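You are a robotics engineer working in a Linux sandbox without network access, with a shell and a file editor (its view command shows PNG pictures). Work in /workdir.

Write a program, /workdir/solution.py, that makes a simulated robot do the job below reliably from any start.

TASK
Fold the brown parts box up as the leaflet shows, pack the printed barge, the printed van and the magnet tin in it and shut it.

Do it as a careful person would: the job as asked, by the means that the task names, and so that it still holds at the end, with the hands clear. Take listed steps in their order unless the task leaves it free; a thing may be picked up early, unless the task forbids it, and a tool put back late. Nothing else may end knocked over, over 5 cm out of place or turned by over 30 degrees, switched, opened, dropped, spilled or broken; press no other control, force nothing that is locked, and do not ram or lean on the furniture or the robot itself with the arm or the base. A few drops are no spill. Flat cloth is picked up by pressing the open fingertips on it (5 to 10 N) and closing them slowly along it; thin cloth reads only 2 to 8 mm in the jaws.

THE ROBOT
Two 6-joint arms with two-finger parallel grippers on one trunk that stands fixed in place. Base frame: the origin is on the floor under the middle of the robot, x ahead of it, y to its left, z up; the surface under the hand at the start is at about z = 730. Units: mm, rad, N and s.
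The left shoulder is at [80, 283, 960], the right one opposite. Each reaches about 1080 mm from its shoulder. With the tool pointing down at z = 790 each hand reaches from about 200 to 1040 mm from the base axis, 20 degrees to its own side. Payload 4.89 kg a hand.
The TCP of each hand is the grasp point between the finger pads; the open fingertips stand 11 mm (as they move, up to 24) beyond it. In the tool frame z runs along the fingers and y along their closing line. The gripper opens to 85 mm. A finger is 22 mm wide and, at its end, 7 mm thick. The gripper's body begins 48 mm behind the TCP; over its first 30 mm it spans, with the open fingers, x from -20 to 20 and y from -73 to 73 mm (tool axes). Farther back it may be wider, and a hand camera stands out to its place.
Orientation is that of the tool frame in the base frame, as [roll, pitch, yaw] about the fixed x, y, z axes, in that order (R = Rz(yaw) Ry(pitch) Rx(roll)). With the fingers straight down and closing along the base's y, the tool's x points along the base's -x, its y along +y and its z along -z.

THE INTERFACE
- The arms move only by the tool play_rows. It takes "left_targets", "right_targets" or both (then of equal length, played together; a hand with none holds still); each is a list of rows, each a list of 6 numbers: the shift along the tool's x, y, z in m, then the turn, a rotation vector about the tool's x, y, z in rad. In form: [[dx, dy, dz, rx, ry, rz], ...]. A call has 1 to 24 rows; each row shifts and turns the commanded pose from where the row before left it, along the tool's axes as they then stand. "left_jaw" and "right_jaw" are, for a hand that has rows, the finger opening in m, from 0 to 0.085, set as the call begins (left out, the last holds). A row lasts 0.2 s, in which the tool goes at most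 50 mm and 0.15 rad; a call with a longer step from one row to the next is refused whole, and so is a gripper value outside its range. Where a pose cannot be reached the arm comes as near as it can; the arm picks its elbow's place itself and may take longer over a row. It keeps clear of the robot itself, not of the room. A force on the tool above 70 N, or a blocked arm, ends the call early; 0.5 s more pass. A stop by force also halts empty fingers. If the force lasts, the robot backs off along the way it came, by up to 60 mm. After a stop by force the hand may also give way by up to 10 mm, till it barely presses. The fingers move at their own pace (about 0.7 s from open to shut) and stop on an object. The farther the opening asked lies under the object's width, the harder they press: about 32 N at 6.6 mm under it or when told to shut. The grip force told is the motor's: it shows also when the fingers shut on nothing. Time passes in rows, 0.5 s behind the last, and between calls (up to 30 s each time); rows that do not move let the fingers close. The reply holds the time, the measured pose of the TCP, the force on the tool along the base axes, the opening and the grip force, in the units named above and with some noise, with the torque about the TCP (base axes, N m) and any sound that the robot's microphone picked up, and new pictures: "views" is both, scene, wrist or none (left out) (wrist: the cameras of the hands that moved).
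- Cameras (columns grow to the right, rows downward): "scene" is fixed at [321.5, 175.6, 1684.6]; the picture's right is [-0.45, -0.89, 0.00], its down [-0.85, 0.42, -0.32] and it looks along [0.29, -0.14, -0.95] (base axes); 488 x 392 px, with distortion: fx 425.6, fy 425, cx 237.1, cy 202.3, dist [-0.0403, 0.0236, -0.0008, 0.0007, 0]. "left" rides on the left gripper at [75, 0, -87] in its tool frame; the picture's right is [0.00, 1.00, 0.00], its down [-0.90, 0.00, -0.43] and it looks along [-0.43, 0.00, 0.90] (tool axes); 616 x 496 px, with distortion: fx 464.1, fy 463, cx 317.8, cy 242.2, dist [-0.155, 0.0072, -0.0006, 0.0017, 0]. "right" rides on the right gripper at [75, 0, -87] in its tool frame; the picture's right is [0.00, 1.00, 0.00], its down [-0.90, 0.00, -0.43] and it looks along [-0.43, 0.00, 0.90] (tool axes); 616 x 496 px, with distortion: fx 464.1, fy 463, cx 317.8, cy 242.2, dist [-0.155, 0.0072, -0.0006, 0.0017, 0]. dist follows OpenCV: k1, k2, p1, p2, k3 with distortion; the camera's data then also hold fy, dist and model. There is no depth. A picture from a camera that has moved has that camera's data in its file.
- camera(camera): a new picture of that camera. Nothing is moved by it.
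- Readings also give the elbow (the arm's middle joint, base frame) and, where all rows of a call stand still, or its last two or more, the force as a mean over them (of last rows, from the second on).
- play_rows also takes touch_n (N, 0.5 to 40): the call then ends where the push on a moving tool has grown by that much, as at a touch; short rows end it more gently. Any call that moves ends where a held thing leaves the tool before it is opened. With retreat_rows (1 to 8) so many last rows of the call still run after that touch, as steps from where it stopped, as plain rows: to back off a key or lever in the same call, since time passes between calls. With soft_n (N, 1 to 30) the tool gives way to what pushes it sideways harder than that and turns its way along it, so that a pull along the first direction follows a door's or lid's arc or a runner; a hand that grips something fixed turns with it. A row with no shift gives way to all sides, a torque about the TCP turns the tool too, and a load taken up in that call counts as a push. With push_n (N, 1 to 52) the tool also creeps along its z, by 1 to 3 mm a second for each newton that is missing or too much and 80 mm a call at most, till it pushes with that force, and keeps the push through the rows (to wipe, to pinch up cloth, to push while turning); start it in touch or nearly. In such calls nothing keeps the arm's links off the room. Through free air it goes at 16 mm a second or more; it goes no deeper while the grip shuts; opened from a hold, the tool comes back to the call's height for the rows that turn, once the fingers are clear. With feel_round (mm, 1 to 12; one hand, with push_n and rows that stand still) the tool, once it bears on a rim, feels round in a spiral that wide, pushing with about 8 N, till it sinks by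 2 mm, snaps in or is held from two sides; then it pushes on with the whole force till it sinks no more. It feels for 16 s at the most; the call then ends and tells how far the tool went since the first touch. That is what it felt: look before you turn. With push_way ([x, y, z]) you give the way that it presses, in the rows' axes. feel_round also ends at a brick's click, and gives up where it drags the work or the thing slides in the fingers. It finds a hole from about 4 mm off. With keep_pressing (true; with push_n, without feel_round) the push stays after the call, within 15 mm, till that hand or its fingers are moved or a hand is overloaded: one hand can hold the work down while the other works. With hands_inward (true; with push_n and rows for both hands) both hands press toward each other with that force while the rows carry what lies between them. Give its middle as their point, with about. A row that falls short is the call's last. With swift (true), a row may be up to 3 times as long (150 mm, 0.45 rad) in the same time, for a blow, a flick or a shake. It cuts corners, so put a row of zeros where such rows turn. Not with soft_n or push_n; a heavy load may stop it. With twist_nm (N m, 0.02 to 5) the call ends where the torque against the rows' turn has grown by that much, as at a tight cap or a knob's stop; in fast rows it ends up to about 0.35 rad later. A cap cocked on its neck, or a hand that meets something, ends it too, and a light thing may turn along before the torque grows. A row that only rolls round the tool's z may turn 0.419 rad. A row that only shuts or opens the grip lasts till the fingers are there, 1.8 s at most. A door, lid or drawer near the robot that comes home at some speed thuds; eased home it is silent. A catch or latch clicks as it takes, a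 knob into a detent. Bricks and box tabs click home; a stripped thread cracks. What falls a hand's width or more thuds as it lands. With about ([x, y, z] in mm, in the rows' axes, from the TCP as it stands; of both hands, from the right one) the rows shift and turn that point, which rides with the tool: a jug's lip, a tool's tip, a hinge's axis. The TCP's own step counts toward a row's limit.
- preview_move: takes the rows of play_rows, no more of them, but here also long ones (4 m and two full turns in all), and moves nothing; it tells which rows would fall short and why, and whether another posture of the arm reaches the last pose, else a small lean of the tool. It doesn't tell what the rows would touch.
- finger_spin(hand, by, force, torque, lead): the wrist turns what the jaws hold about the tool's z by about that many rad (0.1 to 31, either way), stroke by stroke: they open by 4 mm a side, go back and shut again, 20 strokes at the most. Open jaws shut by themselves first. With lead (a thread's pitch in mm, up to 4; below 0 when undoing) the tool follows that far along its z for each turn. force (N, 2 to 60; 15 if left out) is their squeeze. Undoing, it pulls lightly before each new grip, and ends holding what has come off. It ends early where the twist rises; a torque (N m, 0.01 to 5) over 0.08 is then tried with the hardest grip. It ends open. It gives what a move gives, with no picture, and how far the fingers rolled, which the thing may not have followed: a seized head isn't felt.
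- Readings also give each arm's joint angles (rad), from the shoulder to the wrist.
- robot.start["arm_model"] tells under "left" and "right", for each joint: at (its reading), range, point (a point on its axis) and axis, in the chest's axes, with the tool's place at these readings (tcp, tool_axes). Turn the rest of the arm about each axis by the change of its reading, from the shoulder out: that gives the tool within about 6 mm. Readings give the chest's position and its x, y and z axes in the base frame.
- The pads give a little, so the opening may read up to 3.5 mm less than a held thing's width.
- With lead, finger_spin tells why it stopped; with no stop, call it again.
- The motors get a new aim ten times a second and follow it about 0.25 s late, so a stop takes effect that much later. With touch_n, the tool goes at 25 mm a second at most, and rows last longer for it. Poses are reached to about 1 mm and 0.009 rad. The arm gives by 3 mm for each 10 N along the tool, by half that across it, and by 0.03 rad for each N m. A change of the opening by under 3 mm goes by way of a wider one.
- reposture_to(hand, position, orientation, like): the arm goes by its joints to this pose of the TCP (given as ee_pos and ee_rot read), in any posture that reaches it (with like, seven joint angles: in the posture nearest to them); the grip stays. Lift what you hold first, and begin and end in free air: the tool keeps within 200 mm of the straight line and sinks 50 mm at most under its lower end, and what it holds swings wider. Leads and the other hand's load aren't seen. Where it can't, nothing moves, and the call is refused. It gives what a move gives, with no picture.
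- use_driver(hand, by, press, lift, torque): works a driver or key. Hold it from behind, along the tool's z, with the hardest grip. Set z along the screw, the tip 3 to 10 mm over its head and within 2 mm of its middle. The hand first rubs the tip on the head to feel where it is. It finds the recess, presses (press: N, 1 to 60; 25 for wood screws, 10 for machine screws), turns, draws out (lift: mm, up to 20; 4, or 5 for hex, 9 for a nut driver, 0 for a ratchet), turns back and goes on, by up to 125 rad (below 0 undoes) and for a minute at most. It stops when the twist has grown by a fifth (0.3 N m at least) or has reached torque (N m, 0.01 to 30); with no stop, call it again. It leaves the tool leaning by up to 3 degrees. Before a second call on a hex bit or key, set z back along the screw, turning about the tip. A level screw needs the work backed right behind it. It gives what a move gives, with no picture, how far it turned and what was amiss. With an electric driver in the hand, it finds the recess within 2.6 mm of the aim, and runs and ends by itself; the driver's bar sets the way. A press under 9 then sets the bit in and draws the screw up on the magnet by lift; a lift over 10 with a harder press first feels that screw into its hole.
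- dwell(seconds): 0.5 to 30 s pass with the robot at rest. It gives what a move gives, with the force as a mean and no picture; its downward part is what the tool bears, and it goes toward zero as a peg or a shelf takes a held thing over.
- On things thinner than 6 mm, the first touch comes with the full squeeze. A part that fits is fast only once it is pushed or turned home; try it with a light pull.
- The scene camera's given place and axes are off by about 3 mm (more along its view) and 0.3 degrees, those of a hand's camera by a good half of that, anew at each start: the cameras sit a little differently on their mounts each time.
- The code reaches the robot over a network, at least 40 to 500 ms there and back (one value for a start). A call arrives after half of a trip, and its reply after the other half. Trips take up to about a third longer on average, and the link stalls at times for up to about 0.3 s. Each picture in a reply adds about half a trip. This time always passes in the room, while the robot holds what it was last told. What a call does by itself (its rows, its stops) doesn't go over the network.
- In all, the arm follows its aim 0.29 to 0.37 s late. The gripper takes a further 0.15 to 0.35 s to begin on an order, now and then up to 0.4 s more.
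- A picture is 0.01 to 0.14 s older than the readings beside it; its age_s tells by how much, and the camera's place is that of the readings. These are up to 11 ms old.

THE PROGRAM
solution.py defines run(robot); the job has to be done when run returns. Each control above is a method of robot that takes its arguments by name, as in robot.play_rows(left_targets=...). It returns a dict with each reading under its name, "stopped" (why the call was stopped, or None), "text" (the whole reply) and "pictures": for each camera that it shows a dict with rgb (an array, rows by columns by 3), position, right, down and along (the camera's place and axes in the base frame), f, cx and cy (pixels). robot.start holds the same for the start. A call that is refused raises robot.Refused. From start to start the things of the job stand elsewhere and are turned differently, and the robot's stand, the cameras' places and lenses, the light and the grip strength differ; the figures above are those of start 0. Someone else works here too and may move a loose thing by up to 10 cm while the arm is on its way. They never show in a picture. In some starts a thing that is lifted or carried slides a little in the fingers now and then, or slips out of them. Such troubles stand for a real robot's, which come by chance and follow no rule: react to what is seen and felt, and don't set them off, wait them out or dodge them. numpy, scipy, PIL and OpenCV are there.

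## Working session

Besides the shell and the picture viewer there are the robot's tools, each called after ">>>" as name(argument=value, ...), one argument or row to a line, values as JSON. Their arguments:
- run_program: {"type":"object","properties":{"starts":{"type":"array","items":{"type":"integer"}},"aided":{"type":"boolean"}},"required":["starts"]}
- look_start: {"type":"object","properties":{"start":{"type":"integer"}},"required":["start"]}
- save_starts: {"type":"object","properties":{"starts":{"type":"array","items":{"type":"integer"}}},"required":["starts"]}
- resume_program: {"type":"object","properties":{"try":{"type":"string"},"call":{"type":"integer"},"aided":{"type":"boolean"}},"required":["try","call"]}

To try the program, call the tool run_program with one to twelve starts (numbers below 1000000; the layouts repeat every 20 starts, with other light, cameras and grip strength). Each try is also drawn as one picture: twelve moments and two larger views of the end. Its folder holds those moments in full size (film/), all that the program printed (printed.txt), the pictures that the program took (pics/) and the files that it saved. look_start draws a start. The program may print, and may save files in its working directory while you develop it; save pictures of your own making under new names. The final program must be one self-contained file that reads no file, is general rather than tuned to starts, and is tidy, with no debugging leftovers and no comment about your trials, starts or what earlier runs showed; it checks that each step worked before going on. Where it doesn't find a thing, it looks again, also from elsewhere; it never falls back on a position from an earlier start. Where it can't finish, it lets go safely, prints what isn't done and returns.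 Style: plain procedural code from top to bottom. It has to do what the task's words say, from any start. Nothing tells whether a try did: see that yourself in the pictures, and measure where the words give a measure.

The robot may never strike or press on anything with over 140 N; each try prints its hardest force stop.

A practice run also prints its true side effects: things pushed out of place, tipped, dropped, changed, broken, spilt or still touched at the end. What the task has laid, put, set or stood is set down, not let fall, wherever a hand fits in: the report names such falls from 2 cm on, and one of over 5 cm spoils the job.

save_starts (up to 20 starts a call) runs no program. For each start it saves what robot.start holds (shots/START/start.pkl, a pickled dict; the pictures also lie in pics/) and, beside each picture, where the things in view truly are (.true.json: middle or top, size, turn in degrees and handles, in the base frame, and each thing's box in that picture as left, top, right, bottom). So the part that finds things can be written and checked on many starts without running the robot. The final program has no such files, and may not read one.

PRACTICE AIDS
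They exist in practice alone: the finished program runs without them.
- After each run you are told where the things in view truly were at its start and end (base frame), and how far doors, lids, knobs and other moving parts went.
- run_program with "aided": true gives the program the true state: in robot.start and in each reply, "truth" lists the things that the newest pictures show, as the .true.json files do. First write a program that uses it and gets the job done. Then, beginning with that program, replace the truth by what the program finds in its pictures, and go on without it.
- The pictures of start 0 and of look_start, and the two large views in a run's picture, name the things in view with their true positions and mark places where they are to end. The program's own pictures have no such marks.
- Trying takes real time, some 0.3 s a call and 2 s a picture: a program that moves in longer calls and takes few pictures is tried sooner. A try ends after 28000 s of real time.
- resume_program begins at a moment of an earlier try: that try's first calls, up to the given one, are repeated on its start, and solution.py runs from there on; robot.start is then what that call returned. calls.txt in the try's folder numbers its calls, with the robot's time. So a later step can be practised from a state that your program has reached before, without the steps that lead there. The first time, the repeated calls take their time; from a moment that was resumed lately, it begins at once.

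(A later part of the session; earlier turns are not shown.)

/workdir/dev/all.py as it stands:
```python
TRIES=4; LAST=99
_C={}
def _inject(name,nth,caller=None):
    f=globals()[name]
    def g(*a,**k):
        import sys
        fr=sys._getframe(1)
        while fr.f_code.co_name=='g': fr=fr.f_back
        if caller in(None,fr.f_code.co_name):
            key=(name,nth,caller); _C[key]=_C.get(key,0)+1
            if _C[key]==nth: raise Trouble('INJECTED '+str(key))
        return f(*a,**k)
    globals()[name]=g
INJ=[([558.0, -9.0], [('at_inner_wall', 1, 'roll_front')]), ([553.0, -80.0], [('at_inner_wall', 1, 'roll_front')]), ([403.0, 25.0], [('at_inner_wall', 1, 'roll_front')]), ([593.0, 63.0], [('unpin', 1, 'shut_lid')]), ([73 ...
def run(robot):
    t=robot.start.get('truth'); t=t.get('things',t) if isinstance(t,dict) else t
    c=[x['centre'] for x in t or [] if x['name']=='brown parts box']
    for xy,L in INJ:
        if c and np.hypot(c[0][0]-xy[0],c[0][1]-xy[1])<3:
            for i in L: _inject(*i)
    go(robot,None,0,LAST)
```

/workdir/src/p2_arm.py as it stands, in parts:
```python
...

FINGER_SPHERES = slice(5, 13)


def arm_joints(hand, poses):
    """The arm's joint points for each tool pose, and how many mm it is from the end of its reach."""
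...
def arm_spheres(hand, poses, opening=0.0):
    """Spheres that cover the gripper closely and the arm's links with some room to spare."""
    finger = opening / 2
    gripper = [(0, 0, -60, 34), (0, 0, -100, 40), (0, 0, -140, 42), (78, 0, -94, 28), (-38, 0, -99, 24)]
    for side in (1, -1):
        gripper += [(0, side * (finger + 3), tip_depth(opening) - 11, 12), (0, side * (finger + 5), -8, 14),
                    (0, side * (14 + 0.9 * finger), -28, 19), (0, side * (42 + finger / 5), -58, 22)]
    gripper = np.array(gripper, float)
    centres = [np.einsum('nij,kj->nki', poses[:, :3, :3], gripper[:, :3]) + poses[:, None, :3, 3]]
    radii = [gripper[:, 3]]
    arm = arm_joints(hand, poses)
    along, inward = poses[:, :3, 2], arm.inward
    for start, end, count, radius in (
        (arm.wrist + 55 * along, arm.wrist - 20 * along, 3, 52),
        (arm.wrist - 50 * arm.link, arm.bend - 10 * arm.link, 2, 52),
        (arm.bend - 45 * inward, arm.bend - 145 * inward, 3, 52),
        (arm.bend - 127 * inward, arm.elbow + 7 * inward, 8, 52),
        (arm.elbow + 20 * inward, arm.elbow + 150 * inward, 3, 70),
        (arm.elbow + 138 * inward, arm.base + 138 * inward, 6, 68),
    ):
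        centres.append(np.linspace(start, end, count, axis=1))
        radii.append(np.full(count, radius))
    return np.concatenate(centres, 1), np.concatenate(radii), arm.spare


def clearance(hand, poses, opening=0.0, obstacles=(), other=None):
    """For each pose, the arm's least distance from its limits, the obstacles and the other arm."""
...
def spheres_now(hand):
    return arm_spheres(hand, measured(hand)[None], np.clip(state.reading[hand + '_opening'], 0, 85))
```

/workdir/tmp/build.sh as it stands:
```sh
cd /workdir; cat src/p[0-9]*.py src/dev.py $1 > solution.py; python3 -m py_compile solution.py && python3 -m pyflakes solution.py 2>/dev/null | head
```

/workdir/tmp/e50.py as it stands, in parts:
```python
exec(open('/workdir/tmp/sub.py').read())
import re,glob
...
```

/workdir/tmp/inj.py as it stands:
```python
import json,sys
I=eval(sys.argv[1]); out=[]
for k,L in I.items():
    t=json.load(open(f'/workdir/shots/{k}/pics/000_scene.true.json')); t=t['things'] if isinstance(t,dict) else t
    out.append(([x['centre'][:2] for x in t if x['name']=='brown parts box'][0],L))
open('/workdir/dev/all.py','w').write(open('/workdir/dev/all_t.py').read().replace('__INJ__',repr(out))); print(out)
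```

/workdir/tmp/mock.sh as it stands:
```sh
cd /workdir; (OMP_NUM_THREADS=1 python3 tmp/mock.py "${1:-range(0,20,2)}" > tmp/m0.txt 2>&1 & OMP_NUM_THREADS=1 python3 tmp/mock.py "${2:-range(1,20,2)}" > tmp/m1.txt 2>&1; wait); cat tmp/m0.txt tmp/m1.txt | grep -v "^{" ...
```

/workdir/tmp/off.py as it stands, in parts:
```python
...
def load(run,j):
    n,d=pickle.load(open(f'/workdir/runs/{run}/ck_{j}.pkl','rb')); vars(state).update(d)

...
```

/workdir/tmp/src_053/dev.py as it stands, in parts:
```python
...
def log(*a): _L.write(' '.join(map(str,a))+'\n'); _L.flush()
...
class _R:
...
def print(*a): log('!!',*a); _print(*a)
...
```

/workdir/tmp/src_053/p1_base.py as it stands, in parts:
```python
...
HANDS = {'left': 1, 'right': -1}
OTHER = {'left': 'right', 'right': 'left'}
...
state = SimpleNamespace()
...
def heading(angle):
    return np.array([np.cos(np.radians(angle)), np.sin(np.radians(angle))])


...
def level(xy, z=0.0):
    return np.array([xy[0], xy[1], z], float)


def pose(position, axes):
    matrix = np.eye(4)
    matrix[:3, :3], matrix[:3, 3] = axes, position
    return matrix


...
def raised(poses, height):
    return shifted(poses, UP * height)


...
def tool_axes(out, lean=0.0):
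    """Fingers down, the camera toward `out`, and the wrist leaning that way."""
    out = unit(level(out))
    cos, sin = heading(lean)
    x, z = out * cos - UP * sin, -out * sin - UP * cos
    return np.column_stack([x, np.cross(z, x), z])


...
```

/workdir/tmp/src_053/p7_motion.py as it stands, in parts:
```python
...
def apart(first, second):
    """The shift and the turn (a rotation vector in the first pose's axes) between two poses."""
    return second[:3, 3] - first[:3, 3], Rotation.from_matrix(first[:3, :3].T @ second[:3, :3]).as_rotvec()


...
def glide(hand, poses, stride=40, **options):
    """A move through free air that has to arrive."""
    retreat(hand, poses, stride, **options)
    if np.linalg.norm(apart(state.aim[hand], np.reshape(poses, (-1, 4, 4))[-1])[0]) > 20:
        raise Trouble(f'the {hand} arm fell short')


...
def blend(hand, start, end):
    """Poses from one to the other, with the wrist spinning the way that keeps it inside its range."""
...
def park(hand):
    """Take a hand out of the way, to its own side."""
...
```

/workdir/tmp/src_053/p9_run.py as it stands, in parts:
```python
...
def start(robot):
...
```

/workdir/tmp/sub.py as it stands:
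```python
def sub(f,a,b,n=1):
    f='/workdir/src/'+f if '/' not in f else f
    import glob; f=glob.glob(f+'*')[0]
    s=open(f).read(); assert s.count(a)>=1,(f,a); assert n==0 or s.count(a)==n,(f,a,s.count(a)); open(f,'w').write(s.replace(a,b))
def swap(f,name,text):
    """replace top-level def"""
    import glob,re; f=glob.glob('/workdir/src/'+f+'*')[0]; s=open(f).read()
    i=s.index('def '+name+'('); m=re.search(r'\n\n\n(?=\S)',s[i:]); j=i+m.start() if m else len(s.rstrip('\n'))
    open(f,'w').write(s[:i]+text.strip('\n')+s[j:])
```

```bash
cd /workdir; cat > dev/k2.py <<'E'
def run(robot):
    R=robot; robot=_R(robot); start(robot)
    for hand in HANDS:
        glide(hand, raised(state.aim[hand], max(0, state.table + 320 - state.aim[hand][2, 3])), jaw=0); park(hand)
    rng=np.random.default_rng(1); n=0; out=[]
    while n<700:
        h=('left','right')[n%2]; far=n%10>=8
        p=np.array([rng.uniform(120,1050),HANDS[h]*rng.uniform(-450,800),rng.uniform(750,1050) if rng.random()<.4 else rng.uniform(750,830)])
        P=pose(p,tool_axes(heading(rng.uniform(0,360)),rng.uniform(-35,50)))
        a=arm_joints(h,P[None]); span=np.linalg.norm((a.bend-a.base)-((a.bend-a.base)*a.inward).sum()*a.inward)
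        c=clearance(h,P,0,(),spheres_now(OTHER[h]))[0]
        if not 0<c<45: continue
        via=raised(P,1050-p[2]); path=np.concatenate([blend(h,state.aim[h],via),blend(h,via,P)])
        if clearance(h,path,0,(),spheres_now(OTHER[h])).min()<0: continue
        path=path[np.unique(np.linspace(0,len(path)-1,min(24,len(path))).round().astype(int))]
        rows=[]; last=state.aim[h]
        for q in path:
            s,t=apart(last,q); rows.append(np.r_[last[:3,:3].T@s/1000,t].tolist()); last=q
        try: t=R.preview_move(**{h+'_targets':rows})['text']
        except R.Refused as e: t='REFUSED '+str(e)
        n+=1; out.append((h,path,t))
        if 'fall short' in t or 'REFUSED' in t: log(h,p,'c%.0f span%.0f spin%.0f'%(c,span,a.spin[0]),len(rows),t[:170])
    _pk.dump(out,open('prev.pkl','wb')); log('n',n)
E
sh tmp/build.sh dev/k2.py
```

```text
(no output)
```

>>> run_program(
  starts=[18],
  aided=true,
)

```text
start 18: the program ran to its end; ended at 185 s after 704 calls; force stops 0; side effects: none; picture: runs/055_start18/film.png
truly, at the start (base frame, mm): brown parts box middle [600.0, 47.0, 731.0], turned 127.0 degrees; printed barge middle [402.0, 156.0, 739.0], turned -113.0 degrees; brown parts box inside top [599.0, 46.0, 733.0], turned 127.0 degrees; printed van middle [821.0, 76.0, 739.0], turned 130.0 degrees; magnet tin middle [940.0, 43.0, 738.0], turned -134.0 degrees; brown parts box left lid wing middle [523.0, -127.0, 731.0], turned to 0.0 degrees (shut 90.0, open 0.0); brown parts box left back ear middle [595.0, -86.0, 731.0], turned to 0.0 degrees (shut 90.0, open 0.0); brown parts box right front ear middle [607.0, 183.0, 731.0], turned to -0.0 degrees (shut 90.0, open 0.0); parts box leaflet middle [886.0, 314.0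, 863.0], turned -45.0 degrees; brown parts box lid middle [469.0, -50.0, 731.0], turned to -0.0 degrees (shut 90.0, open 0.0); brown parts box left side middle [662.0, -36.0, 731.0], turned to -0.0 degrees (shut 90.0, open 0.0); brown parts box lid flap middle [409.0, -95.0, 731.0], turned to -0.0 degrees (shut 90.0, open 0.0); brown parts box back wall middle [532.0, -3.0, 731.0], turned to -0.0 degrees (shut 90.0, open 0.0); brown parts box right side middle [538.0, 131.0, 731.0], turned to -0.0 degrees (shut 90.0, open 0.0); brown parts box inner wall middle [709.0, 129.0, 731.0], turned to 0.0 degrees (shut 90.0, open 0.0); brown parts box wall top middle [688.0, 113.0, 731.0], turned to -0.0 degrees (shut 90.0, open 0.0)
truly, at the end (base frame, mm): brown parts box middle [600.0, 47.0, 731.0], turned 127.0 degrees; printed barge middle [402.0, 156.0, 739.0], turned -113.0 degrees; brown parts box inside top [599.0, 46.0, 733.0], turned 127.0 degrees; printed van middle [821.0, 76.0, 739.0], turned 130.0 degrees; magnet tin middle [940.0, 43.0, 738.0], turned -134.0 degrees
truly, parts that move: brown parts box left lid wing turns from 90 (shut) to 0 (open) degrees: 0 at the start, 0 to 0 on the way, 0 at the end; brown parts box left back ear turns from 90 (shut) to 0 (open) degrees: 0 at the start, 0 to 0 on the way, 0 at the end; brown parts box right front ear turns from 90 (shut) to 0 (open) degrees: -0 at the start, -0 to -0 on the way, -0 at the end; brown parts box lid turns from 90 (shut) to 0 (open) degrees: -0 at the start, -0 to -0 on the way, -0 at the end; brown parts box left side turns from 90 (shut) to 0 (open) degrees: -0 at the start, -0 to -0 on the way, -0 at the end; brown parts box lid flap turns from 90 (shut) to 0 (open) degrees: -0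 at the start, -0 to -0 on the way, -0 at the end; brown parts box back wall turns from 90 (shut) to 0 (open) degrees: -0 at the start, -0 to -0 on the way, -0 at the end; brown parts box right side turns from 90 (shut) to 0 (open) degrees: -0 at the start, -0 to -0 on the way, -0 at the end
```

```bash
cd /workdir; wc -l runs/055_start18/log.txt; tail -n +5 runs/055_start18/log.txt | cut -c1-230 | head -30
```

```text
32 runs/055_start18/log.txt
left [ 205.3 -187.5  808.1] c22 span415 spin162 24 left hand would fall short: row 20, 21, 22, 23, 24 (row 20: the arm would meet the other arm; short by 22.0 mm and 0.0 rad; another posture of the arm reaches the last po
left [232.8 305.3 905.8] c20 span199 spin-4 12 left hand would fall short: row 12 (row 12: the arm would meet the robot's body; short by 15.0 mm and 0.0 rad; no clear posture reaches the last pose from here; it does w
left [ 181.9 -213.1  886.2] c24 span468 spin66 24 left hand would fall short: row 19, 20, 21, 22, 23, 24 (row 19: the arm would meet the other arm; short by 4.0 mm and 0.017 rad; another posture of the arm reaches the la
right [ 208.5 -350.6  878.6] c6 span187 spin-171 24 right hand would fall short: row 21, 22, 23, 24 (row 21: the arm would meet the robot's body; short by 29.0 mm and 0.0 rad; no clear posture reaches the last pose from he
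left [146.7 604.6 826. ] c2 span165 spin-21 21 left hand would fall short: row 17, 18, 19, 20, 21 (row 17: the arm would meet the robot's body; short by 5.0 mm and 0.0 rad; no clear posture reaches the last pose from 
right [182.4 167.1 805.5] c2 span628 spin-161 24 right hand would fall short: row 21, 22, 23, 24 (row 21: the arm would meet the other arm; short by 55.0 mm and 0.0 rad; no clear posture reaches the last pose from here;
left [273.3 -51.1 777.1] c7 span556 spin-146 24 left hand would fall short: row 24 (row 24: the arm would meet the other arm; short by 49.0 mm and 0.0 rad; no clear posture reaches the last pose from here; it does with
left [ 191.6  -90.  1022.1] c10 span439 spin-48 19 left hand would fall short: row 18, 19 (row 18: the arm would meet the other arm; short by 12.0 mm and 0.017 rad; no clear posture reaches the last pose from here; it doe
right [ 128.2 -283.4 1000.3] c26 span311 spin-5 10 right hand would fall short: row 9, 10 (row 9: the arm would meet the robot's body; short by 6.0 mm and 0.0 rad; no clear posture reaches the last pose from here; it does
right [185.   15.5 819.3] c16 span415 spin120 24 right hand would fall short: row 20, 21, 22, 23, 24 (row 20: the arm would meet the other arm; short by 39.0 mm and 0.07 rad; another posture of the arm reaches the last 
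left [240.  534.5 854.3] c3 span161 spin-27 17 left hand would fall short: row 17 (row 17: the arm would meet the robot's body; short by 29.0 mm and 0.0 rad; no clear posture reaches the last pose from here; it does w
left [257.2 435.1 869.6] c4 span162 spin-48 21 left hand would fall short: row 19, 20, 21 (row 19: the arm would meet the robot's body; short by 5.0 mm and 0.0 rad; no clear posture reaches the last pose from here; it
right [185.1 215.1 942.7] c9 span568 spin-103 24 right hand would fall short: row 21, 22, 23, 24 (row 21: the arm would meet the other arm; short by 26.0 mm and 0.0 rad; no clear posture reaches the last pose from here;
left [ 237.2 -225.6  787.1] c12 span567 spin129 24 left hand would fall short: row 21, 22, 23, 24 (row 21: the arm would meet the other arm; short by 35.0 mm and 0.0 rad; another posture of the arm reaches the last pose)
right [ 125.7 -368.1 1031.7] c4 span327 spin164 24 right hand would fall short: row 19, 20, 21, 22, 23, 24 (row 19: the arm would meet the robot's body; short by 9.0 mm and 0.14 rad; no clear posture reaches the last pose
left [181.4  33.  801. ] c1 span423 spin163 24 left hand would fall short: row 24 (row 24: the arm would meet the robot's body; short by 17.0 mm and 0.0 rad; no clear posture reaches the last pose from here; it does w
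right [200.7  67.8 771.7] c5 span437 spin113 24 right hand would fall short: row 24 (row 24: the arm would meet the robot's body; short by 7.0 mm and 0.0 rad; no clear posture reaches the last pose from here; it does w
left [ 252.5 -352.7  791.2] c42 span665 spin97 24 left hand would fall short: row 20, 21, 22, 23, 24 (row 20: the arm would meet the other arm; short by 50.0 mm and 0.0 rad; another posture of the arm reaches the last po
left [209.4 316.8 821.1] c1 span159 spin-13 20 left hand would fall short: row 14, 15, 16, 17, 18, 19, 20 (row 14: the arm would meet the robot's body; short by 12.0 mm and 0.0 rad; no clear posture reaches the last p
left [259.3 492.2 890.4] c17 span176 spin-30 16 left hand would fall short: row 16 (row 16: the arm would meet the robot's body; short by 6.0 mm and 0.0 rad; no clear posture reaches the last pose from here; it does wi
left [188.1 254.8 814.9] c0 span158 spin162 24 left hand would fall short: row 21, 22, 23, 24 (row 21: the arm would meet the robot's body; short by 35.0 mm and 0.0 rad; another posture of the arm reaches the last pos
left [ 165.8  424.2 1024.9] c20 span335 spin-167 24 left hand would fall short: row 24 (row 24: the arm would meet the robot's body; short by 18.0 mm and 0.07 rad; no clear posture reaches the last pose from here; it does 
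left [157.5 336.7 858.6] c27 span185 spin25 12 left hand would fall short: row 10, 11, 12 (row 10: the arm would meet the robot's body; short by 30.0 mm and 0.0 rad; no clear posture reaches the last pose from here; i
left [ 303.5 -269.7  766.5] c11 span524 spin-23 24 left hand would fall short: row 20, 21, 22, 23, 24 (row 20: the arm would meet the other arm; short by 7.0 mm and 0.0 rad; another posture of the arm reaches the last pos
left [ 299.1 -293.7  810.8] c8 span658 spin-68 24 left hand would fall short: row 24 (row 24: the arm would meet the other arm; short by 31.0 mm and 0.0 rad; another posture of the arm reaches the last pose)
right [197.9 197.  792.1] c19 span590 spin-141 24 right hand would fall short: row 20, 21, 22, 23, 24 (row 20: the arm would meet the other arm; short by 32.0 mm and 0.0 rad; another posture of the arm reaches the last p
right [ 203.1 -524.4 1016.5] c16 span330 spin-168 24 right hand would fall short: row 24 (row 24: the arm would meet the robot's body; short by 28.0 mm and 0.0 rad; no clear posture reaches the last pose from here; it does 
n 700
```

```bash
cd /workdir && cat > tmp/t10.py <<'E'
exec(open('/workdir/tmp/off.py').read())
state.table=730.; state.box=None
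D=pickle.load(open('runs/055_start18/prev.pkl','rb'))
def parkpose(h):
    s=np.array([310,480*HANDS[h]]); return pose(level(s,1050),tool_axes((60,420*HANDS[h])-s))
def feats(h,P):
    C,R,sp=arm_spheres(h,P); o=arm_spheres(OTHER[h],parkpose(OTHER[h])[None])
    def d(cs,rs,c2,r2): return (np.linalg.norm(cs[:,:,None]-c2,axis=-1)-rs[:,None]-r2).min((1,2))
    col=lambda s:np.array([(60,420*s,z) for z in (800,840,880,920,960,1000)],float)
    sh=lambda s:np.array([(60,420*s,960),(80,283*s,960)],float)
    g=slice(0,18)
    up=C[:,-6:]; self_up=(np.linalg.norm(C[:,g,None]-up[:,None],axis=-1)-R[g,None]-68).min((1,2))
    return dict(base=d(C[:,:21],R[:21],col(HANDS[h]),70),up=self_up,obase=d(C[:,:30],R[:30],col(-HANDS[h]),70),other=d(C,R,o[0][0],o[1]),
      bar=(np.linalg.norm(np.maximum(C[...,[0,2]]-[160,800],0),axis=-1)-R).min(1),sp=sp)
ok={}
for h,path,t in D:
    f=feats(h,path); m=re.search(r'\(row (\d+): the arm would meet the (\w+)[^;]*; short by ([\d.]+)',t)
    n=int(m.group(1))-1 if m else len(path)
    for k in f: ok.setdefault(k,[]).append(f[k][:n].min())
    if m: print(m.group(2),m.group(3),path[n][:3,3].round(),{k:round(v[n]) for k,v in f.items()})
for k,v in ok.items(): print(k,np.percentile(v,[0,1,3,10,30]))
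E
python3 tmp/t10.py
```

```text
other 22.0 [ 205. -188. 1015.] {'base': 328, 'up': 241, 'obase': 161, 'other': 4, 'bar': 92, 'sp': 40}
robot 15.0 [233. 305. 906.] {'base': 40, 'up': -4, 'obase': 610, 'other': 276, 'bar': 92, 'sp': 20}
other 4.0 [ 182. -213. 1050.] {'base': 390, 'up': 259, 'obase': 154, 'other': 8, 'bar': 92, 'sp': 268}
robot 29.0 [ 209. -351. 1016.] {'base': 58, 'up': 0, 'obase': 559, 'other': 99, 'bar': 92, 'sp': 6}
robot 5.0 [147. 605. 954.] {'base': 75, 'up': 22, 'obase': 572, 'other': 283, 'bar': 92, 'sp': 51}
other 55.0 [182. 167. 945.] {'base': 508, 'up': 263, 'obase': 143, 'other': 8, 'bar': 92, 'sp': 45}
other 49.0 [273. -51. 777.] {'base': 427, 'up': 262, 'obase': 142, 'other': 7, 'bar': 44, 'sp': 102}
other 12.0 [ 192.  -90. 1050.] {'base': 311, 'up': 233, 'obase': 237, 'other': 7, 'bar': 92, 'sp': 286}
robot 6.0 [ 128. -283. 1025.] {'base': 66, 'up': 17, 'obase': 575, 'other': 300, 'bar': 92, 'sp': 26}
other 39.0 [ 185.   16. 1017.] {'base': 347, 'up': 250, 'obase': 234, 'other': 6, 'bar': 92, 'sp': 209}
robot 29.0 [240. 534. 854.] {'base': 5, 'up': 7, 'obase': 505, 'other': 136, 'bar': 75, 'sp': 3}
robot 5.0 [257. 435. 930.] {'base': 60, 'up': 15, 'obase': 473, 'other': 50, 'bar': 92, 'sp': 6}
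other 26.0 [ 185.  215. 1023.] {'base': 463, 'up': 262, 'obase': 152, 'other': 11, 'bar': 92, 'sp': 197}
other 35.0 [ 237. -226.  919.] {'base': 464, 'up': 263, 'obase': 139, 'other': 4, 'bar': 92, 'sp': 171}
robot 9.0 [ 159. -388. 1050.] {'base': 23, 'up': 15, 'obase': 528, 'other': 70, 'bar': 92, 'sp': 19}
robot 17.0 [181.  33. 801.] {'base': 295, 'up': 217, 'obase': 331, 'other': 201, 'bar': 1, 'sp': 37}
robot 7.0 [201.  68. 772.] {'base': 312, 'up': 225, 'obase': 182, 'other': 30, 'bar': 5, 'sp': 236}
other 50.0 [ 252. -353.  953.] {'base': 561, 'up': 262, 'obase': 115, 'other': 14, 'bar': 92, 'sp': 107}
robot 12.0 [ 209.  317. 1017.] {'base': 73, 'up': 8, 'obase': 630, 'other': 142, 'bar': 92, 'sp': 45}
robot 6.0 [259. 492. 890.] {'base': 18, 'up': 8, 'obase': 495, 'other': 63, 'bar': 93, 'sp': 17}
robot 35.0 [188. 255. 983.] {'base': 74, 'up': -1, 'obase': 595, 'other': 174, 'bar': 92, 'sp': 42}
robot 18.0 [ 166.  424. 1025.] {'base': 17, 'up': 1, 'obase': 509, 'other': 103, 'bar': 94, 'sp': 20}
robot 30.0 [157. 337. 922.] {'base': 11, 'up': 11, 'obase': 615, 'other': 288, 'bar': 92, 'sp': 44}
other 7.0 [ 304. -270.  924.] {'base': 405, 'up': 264, 'obase': 144, 'other': 13, 'bar': 92, 'sp': 266}
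other 31.0 [ 299. -294.  811.] {'base': 532, 'up': 263, 'obase': 128, 'other': 8, 'bar': 92, 'sp': 142}
other 32.0 [198. 197. 953.] {'base': 497, 'up': 262, 'obase': 139, 'other': 12, 'bar': 92, 'sp': 123}
robot 28.0 [ 203. -524. 1017.] {'base': 65, 'up': -5, 'obase': 498, 'other': 187, 'bar': 95, 'sp': 16}
base [ 8.8 22.8 28.4 44.8 90. ]
up [10.3 18.7 22.7 32.9 72.8]
obase [114.  129.3 148.4 207.3 443.9]
other [ 0.6  3.9 13.9 40.9 99. ]
bar [ 0.7  3.1  8.3 21.7 81.5]
sp [ 0.   0.4  1.6  5.2 14.4]
```

```bash
cd /workdir && python3 - <<'E'
exec(open('/workdir/tmp/sub.py').read())
sub('p2',"FINGER_SPHERES = slice(5, 13)\n","FINGER_SPHERES, HAND_SPHERES, UPPER_ARM_SPHERES = slice(5, 13), slice(0, 18), slice(-6, None)\n")
sub('p2',"arm.base + 138 * inward, 6, 68)","arm.base + 138 * inward, 6, 80)")
swap('p2','clearance','''
def least_gap(centres, radii, other_centres, other_radii):
    """For each pose, the least distance between two sets of spheres."""
    distances = np.linalg.norm(centres[:, :, None] - other_centres[:, None], axis=-1)
    return (distances - radii[:, None] - other_radii).min((1, 2))


def clearance(hand, poses, opening=0.0, obstacles=(), other=None):
    """For each pose, the arm's least distance from its limits, itself, the obstacles and the other arm."""
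    centres, radii, least = arm_spheres(hand, np.reshape(poses, (-1, 4, 4)), opening)
    beyond_bar = np.maximum(centres[..., [0, 2]] - [160, 800], 0)
    least = np.minimum(least, (np.linalg.norm(beyond_bar, axis=-1) - radii).min(1))
    least = np.minimum(least, least_gap(centres[:, HAND_SPHERES], radii[HAND_SPHERES],
                                        centres[:, UPPER_ARM_SPHERES], radii[UPPER_ARM_SPHERES]))
    for tree in obstacles:
        least = np.minimum(least, (tree.query(centres, distance_upper_bound=130)[0] - radii).min(1) - 4)
    if other is not None:
        least = np.minimum(least, least_gap(centres, radii, *other[:2]))
    return least
''')
E
cat > tmp/t11.py <<'E'
exec(open('/workdir/tmp/t10.py').read().split('ok={}')[0])
bad=[];good=[]
for h,path,t in D:
    c=clearance(h,path,0,(),arm_spheres(OTHER[h],parkpose(OTHER[h])[None])).min(); (bad if 'fall short' in t else good).append(c)
print(np.sort(bad), (np.array(good)<0).sum())
for h in HANDS:
  for s in ((310, 480), (230, 660), (110, 780)):
    s=np.array([s[0],s[1]*HANDS[h]]); print(clearance(h,pose(level(s,1050),tool_axes((60,420*HANDS[h])-s)),85),end=' ')
E
python3 tmp/t11.py; time sh tmp/mock.sh | sed -E "s/'pin<press_wall_top': \(-[456], '[^']*'\),? ?//; s/'leave_inner_wall<fold_front': \(-[45], '[^']*'\)//" | cut -c1-330
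```

```text
[-41.6 -31.5 -31.1 -17.2 -16.5 -16.4 -12.3 -11.4 -11.3 -10.1 -10.1 -10.   -7.6  -7.   -6.8  -5.7  -4.9  -4.8  -4.   -3.6  -3.6  -3.3  -3.   -0.9   0.6   2.2   7.3] 4
[67.1] [84.1] [83.6] [67.1] [84.1] [83.6] 0 ok 1059s 344 calls ['barge[-105.  -90.]', 'slide[ 0.  0. 20.]'] {} 23s
1 ok 972s 321 calls ['slide[-75. -45.   0.]'] {} 9s
2 ok 1030s 331 calls ['slide[-60.  45. -40.]', 'slide[-15.   0.   0.]'] {} 19s
3 ok 1060s 346 calls ['slide[-60. -75.   0.]', 'slide[-15. 105.  40.]'] {} 17s
4 ok 1019s 331 calls ['slide[45. 60.  0.]', 'slide[-75. -45.   0.]'] {} 11s
5 ok 1016s 328 calls ['slide[-60.   0.   0.]'] {} 11s
6 ok 959s 318 calls [] {'retreat<withdraw': (-14, 'r reach spin138 at [775.  48. 909.] tin'), 'retreat<travel': (-12, 'r reach spin133 at [697.  24. 975.] tin')} 9s
7 ok 1014s 333 calls ['slide[30. 15. 20.]', 'slide[-30.   0.   0.]'] {} 12s
8 ok 988s 325 calls ['slide[-15.  30.   0.]', 'slide[-45. -30.   0.]'] {} 10s
9 ok 1018s 333 calls ['slide[-75. -15.   0.]', 'slide[15. 30.  0.]'] {} 13s
10 ok 1032s 333 calls ['slide[ 15. -90.   0.]'] {} 11s
11 ok 1058s 341 calls ['slide[  0. -45.   0.]', 'slide[-75.   0.   0.]', 'tin[-30.   0.]'] {} 14s
12 ok 1036s 337 calls ['slide[-15. -15.   0.]', 'slide[-45. -45.  20.]'] {} 11s
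13 ok 1075s 348 calls ['slide[  0. -15.  20.]', 'slide[-30.   0.   0.]', 'barge[-60.  15.]'] {} 17s
14 ok 1060s 347 calls ['slide[-15. -15.   0.]', 'slide[-105.  -30.   20.]', 'van[-90. -30.]'] {} 18s
15 ok 1138s 362 calls ['slide[120. 180.  20.]', 'barge[ 150. -330.]', 'slide[ -75. -225.    0.]'] {} 54s
16 ok 1030s 337 calls ['slide[30. 45.  0.]', 'slide[-30. -75.   0.]', 'van[-15. -15.]'] {} 14s
17 ok 1039s 340 calls ['slide[30. 45.  0.]', 'van[ 45. -15.]', 'slide[-60. -60.   0.]'] {} 39s
18 ok 1043s 341 calls ['slide[  0. 105.  40.]', 'tin[-75.   0.]'] {} 14s
19 ok 1068s 344 calls ['slide[-90.  15.   0.]', 'barge[ 465. -210.]'] {} 29s
real	3m34.006s
user	5m52.273s
sys	0m0.505s
```

```bash
cd /workdir; python3 tmp/inj.py "{}" && sh tmp/build.sh dev/all.py && cat dev/all.py | head -30; (nohup sh tmp/mock.sh "range(100,160,2)" "range(101,160,2)" > tmp/mock_out.txt 2>&1 &)
```

```text
[]
TRIES=3; LAST=99
_C={}
def _inject(name,nth,caller=None):
    f=globals()[name]
    def g(*a,**k):
        import sys
        fr=sys._getframe(1)
        while fr.f_code.co_name=='g': fr=fr.f_back
        if caller in(None,fr.f_code.co_name):
            key=(name,nth,caller); _C[key]=_C.get(key,0)+1
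            if _C[key]==nth: raise Trouble('INJECTED '+str(key))
        return f(*a,**k)
    globals()[name]=g
INJ=[]
def run(robot):
    t=robot.start.get('truth'); t=t.get('things',t) if isinstance(t,dict) else t
    c=[x['centre'] for x in t or [] if x['name']=='brown parts box']
    for xy,L in INJ:
        if c and np.hypot(c[0][0]-xy[0],c[0][1]-xy[1])<3:
            for i in L: _inject(*i)
    go(robot,None,0,LAST)
```

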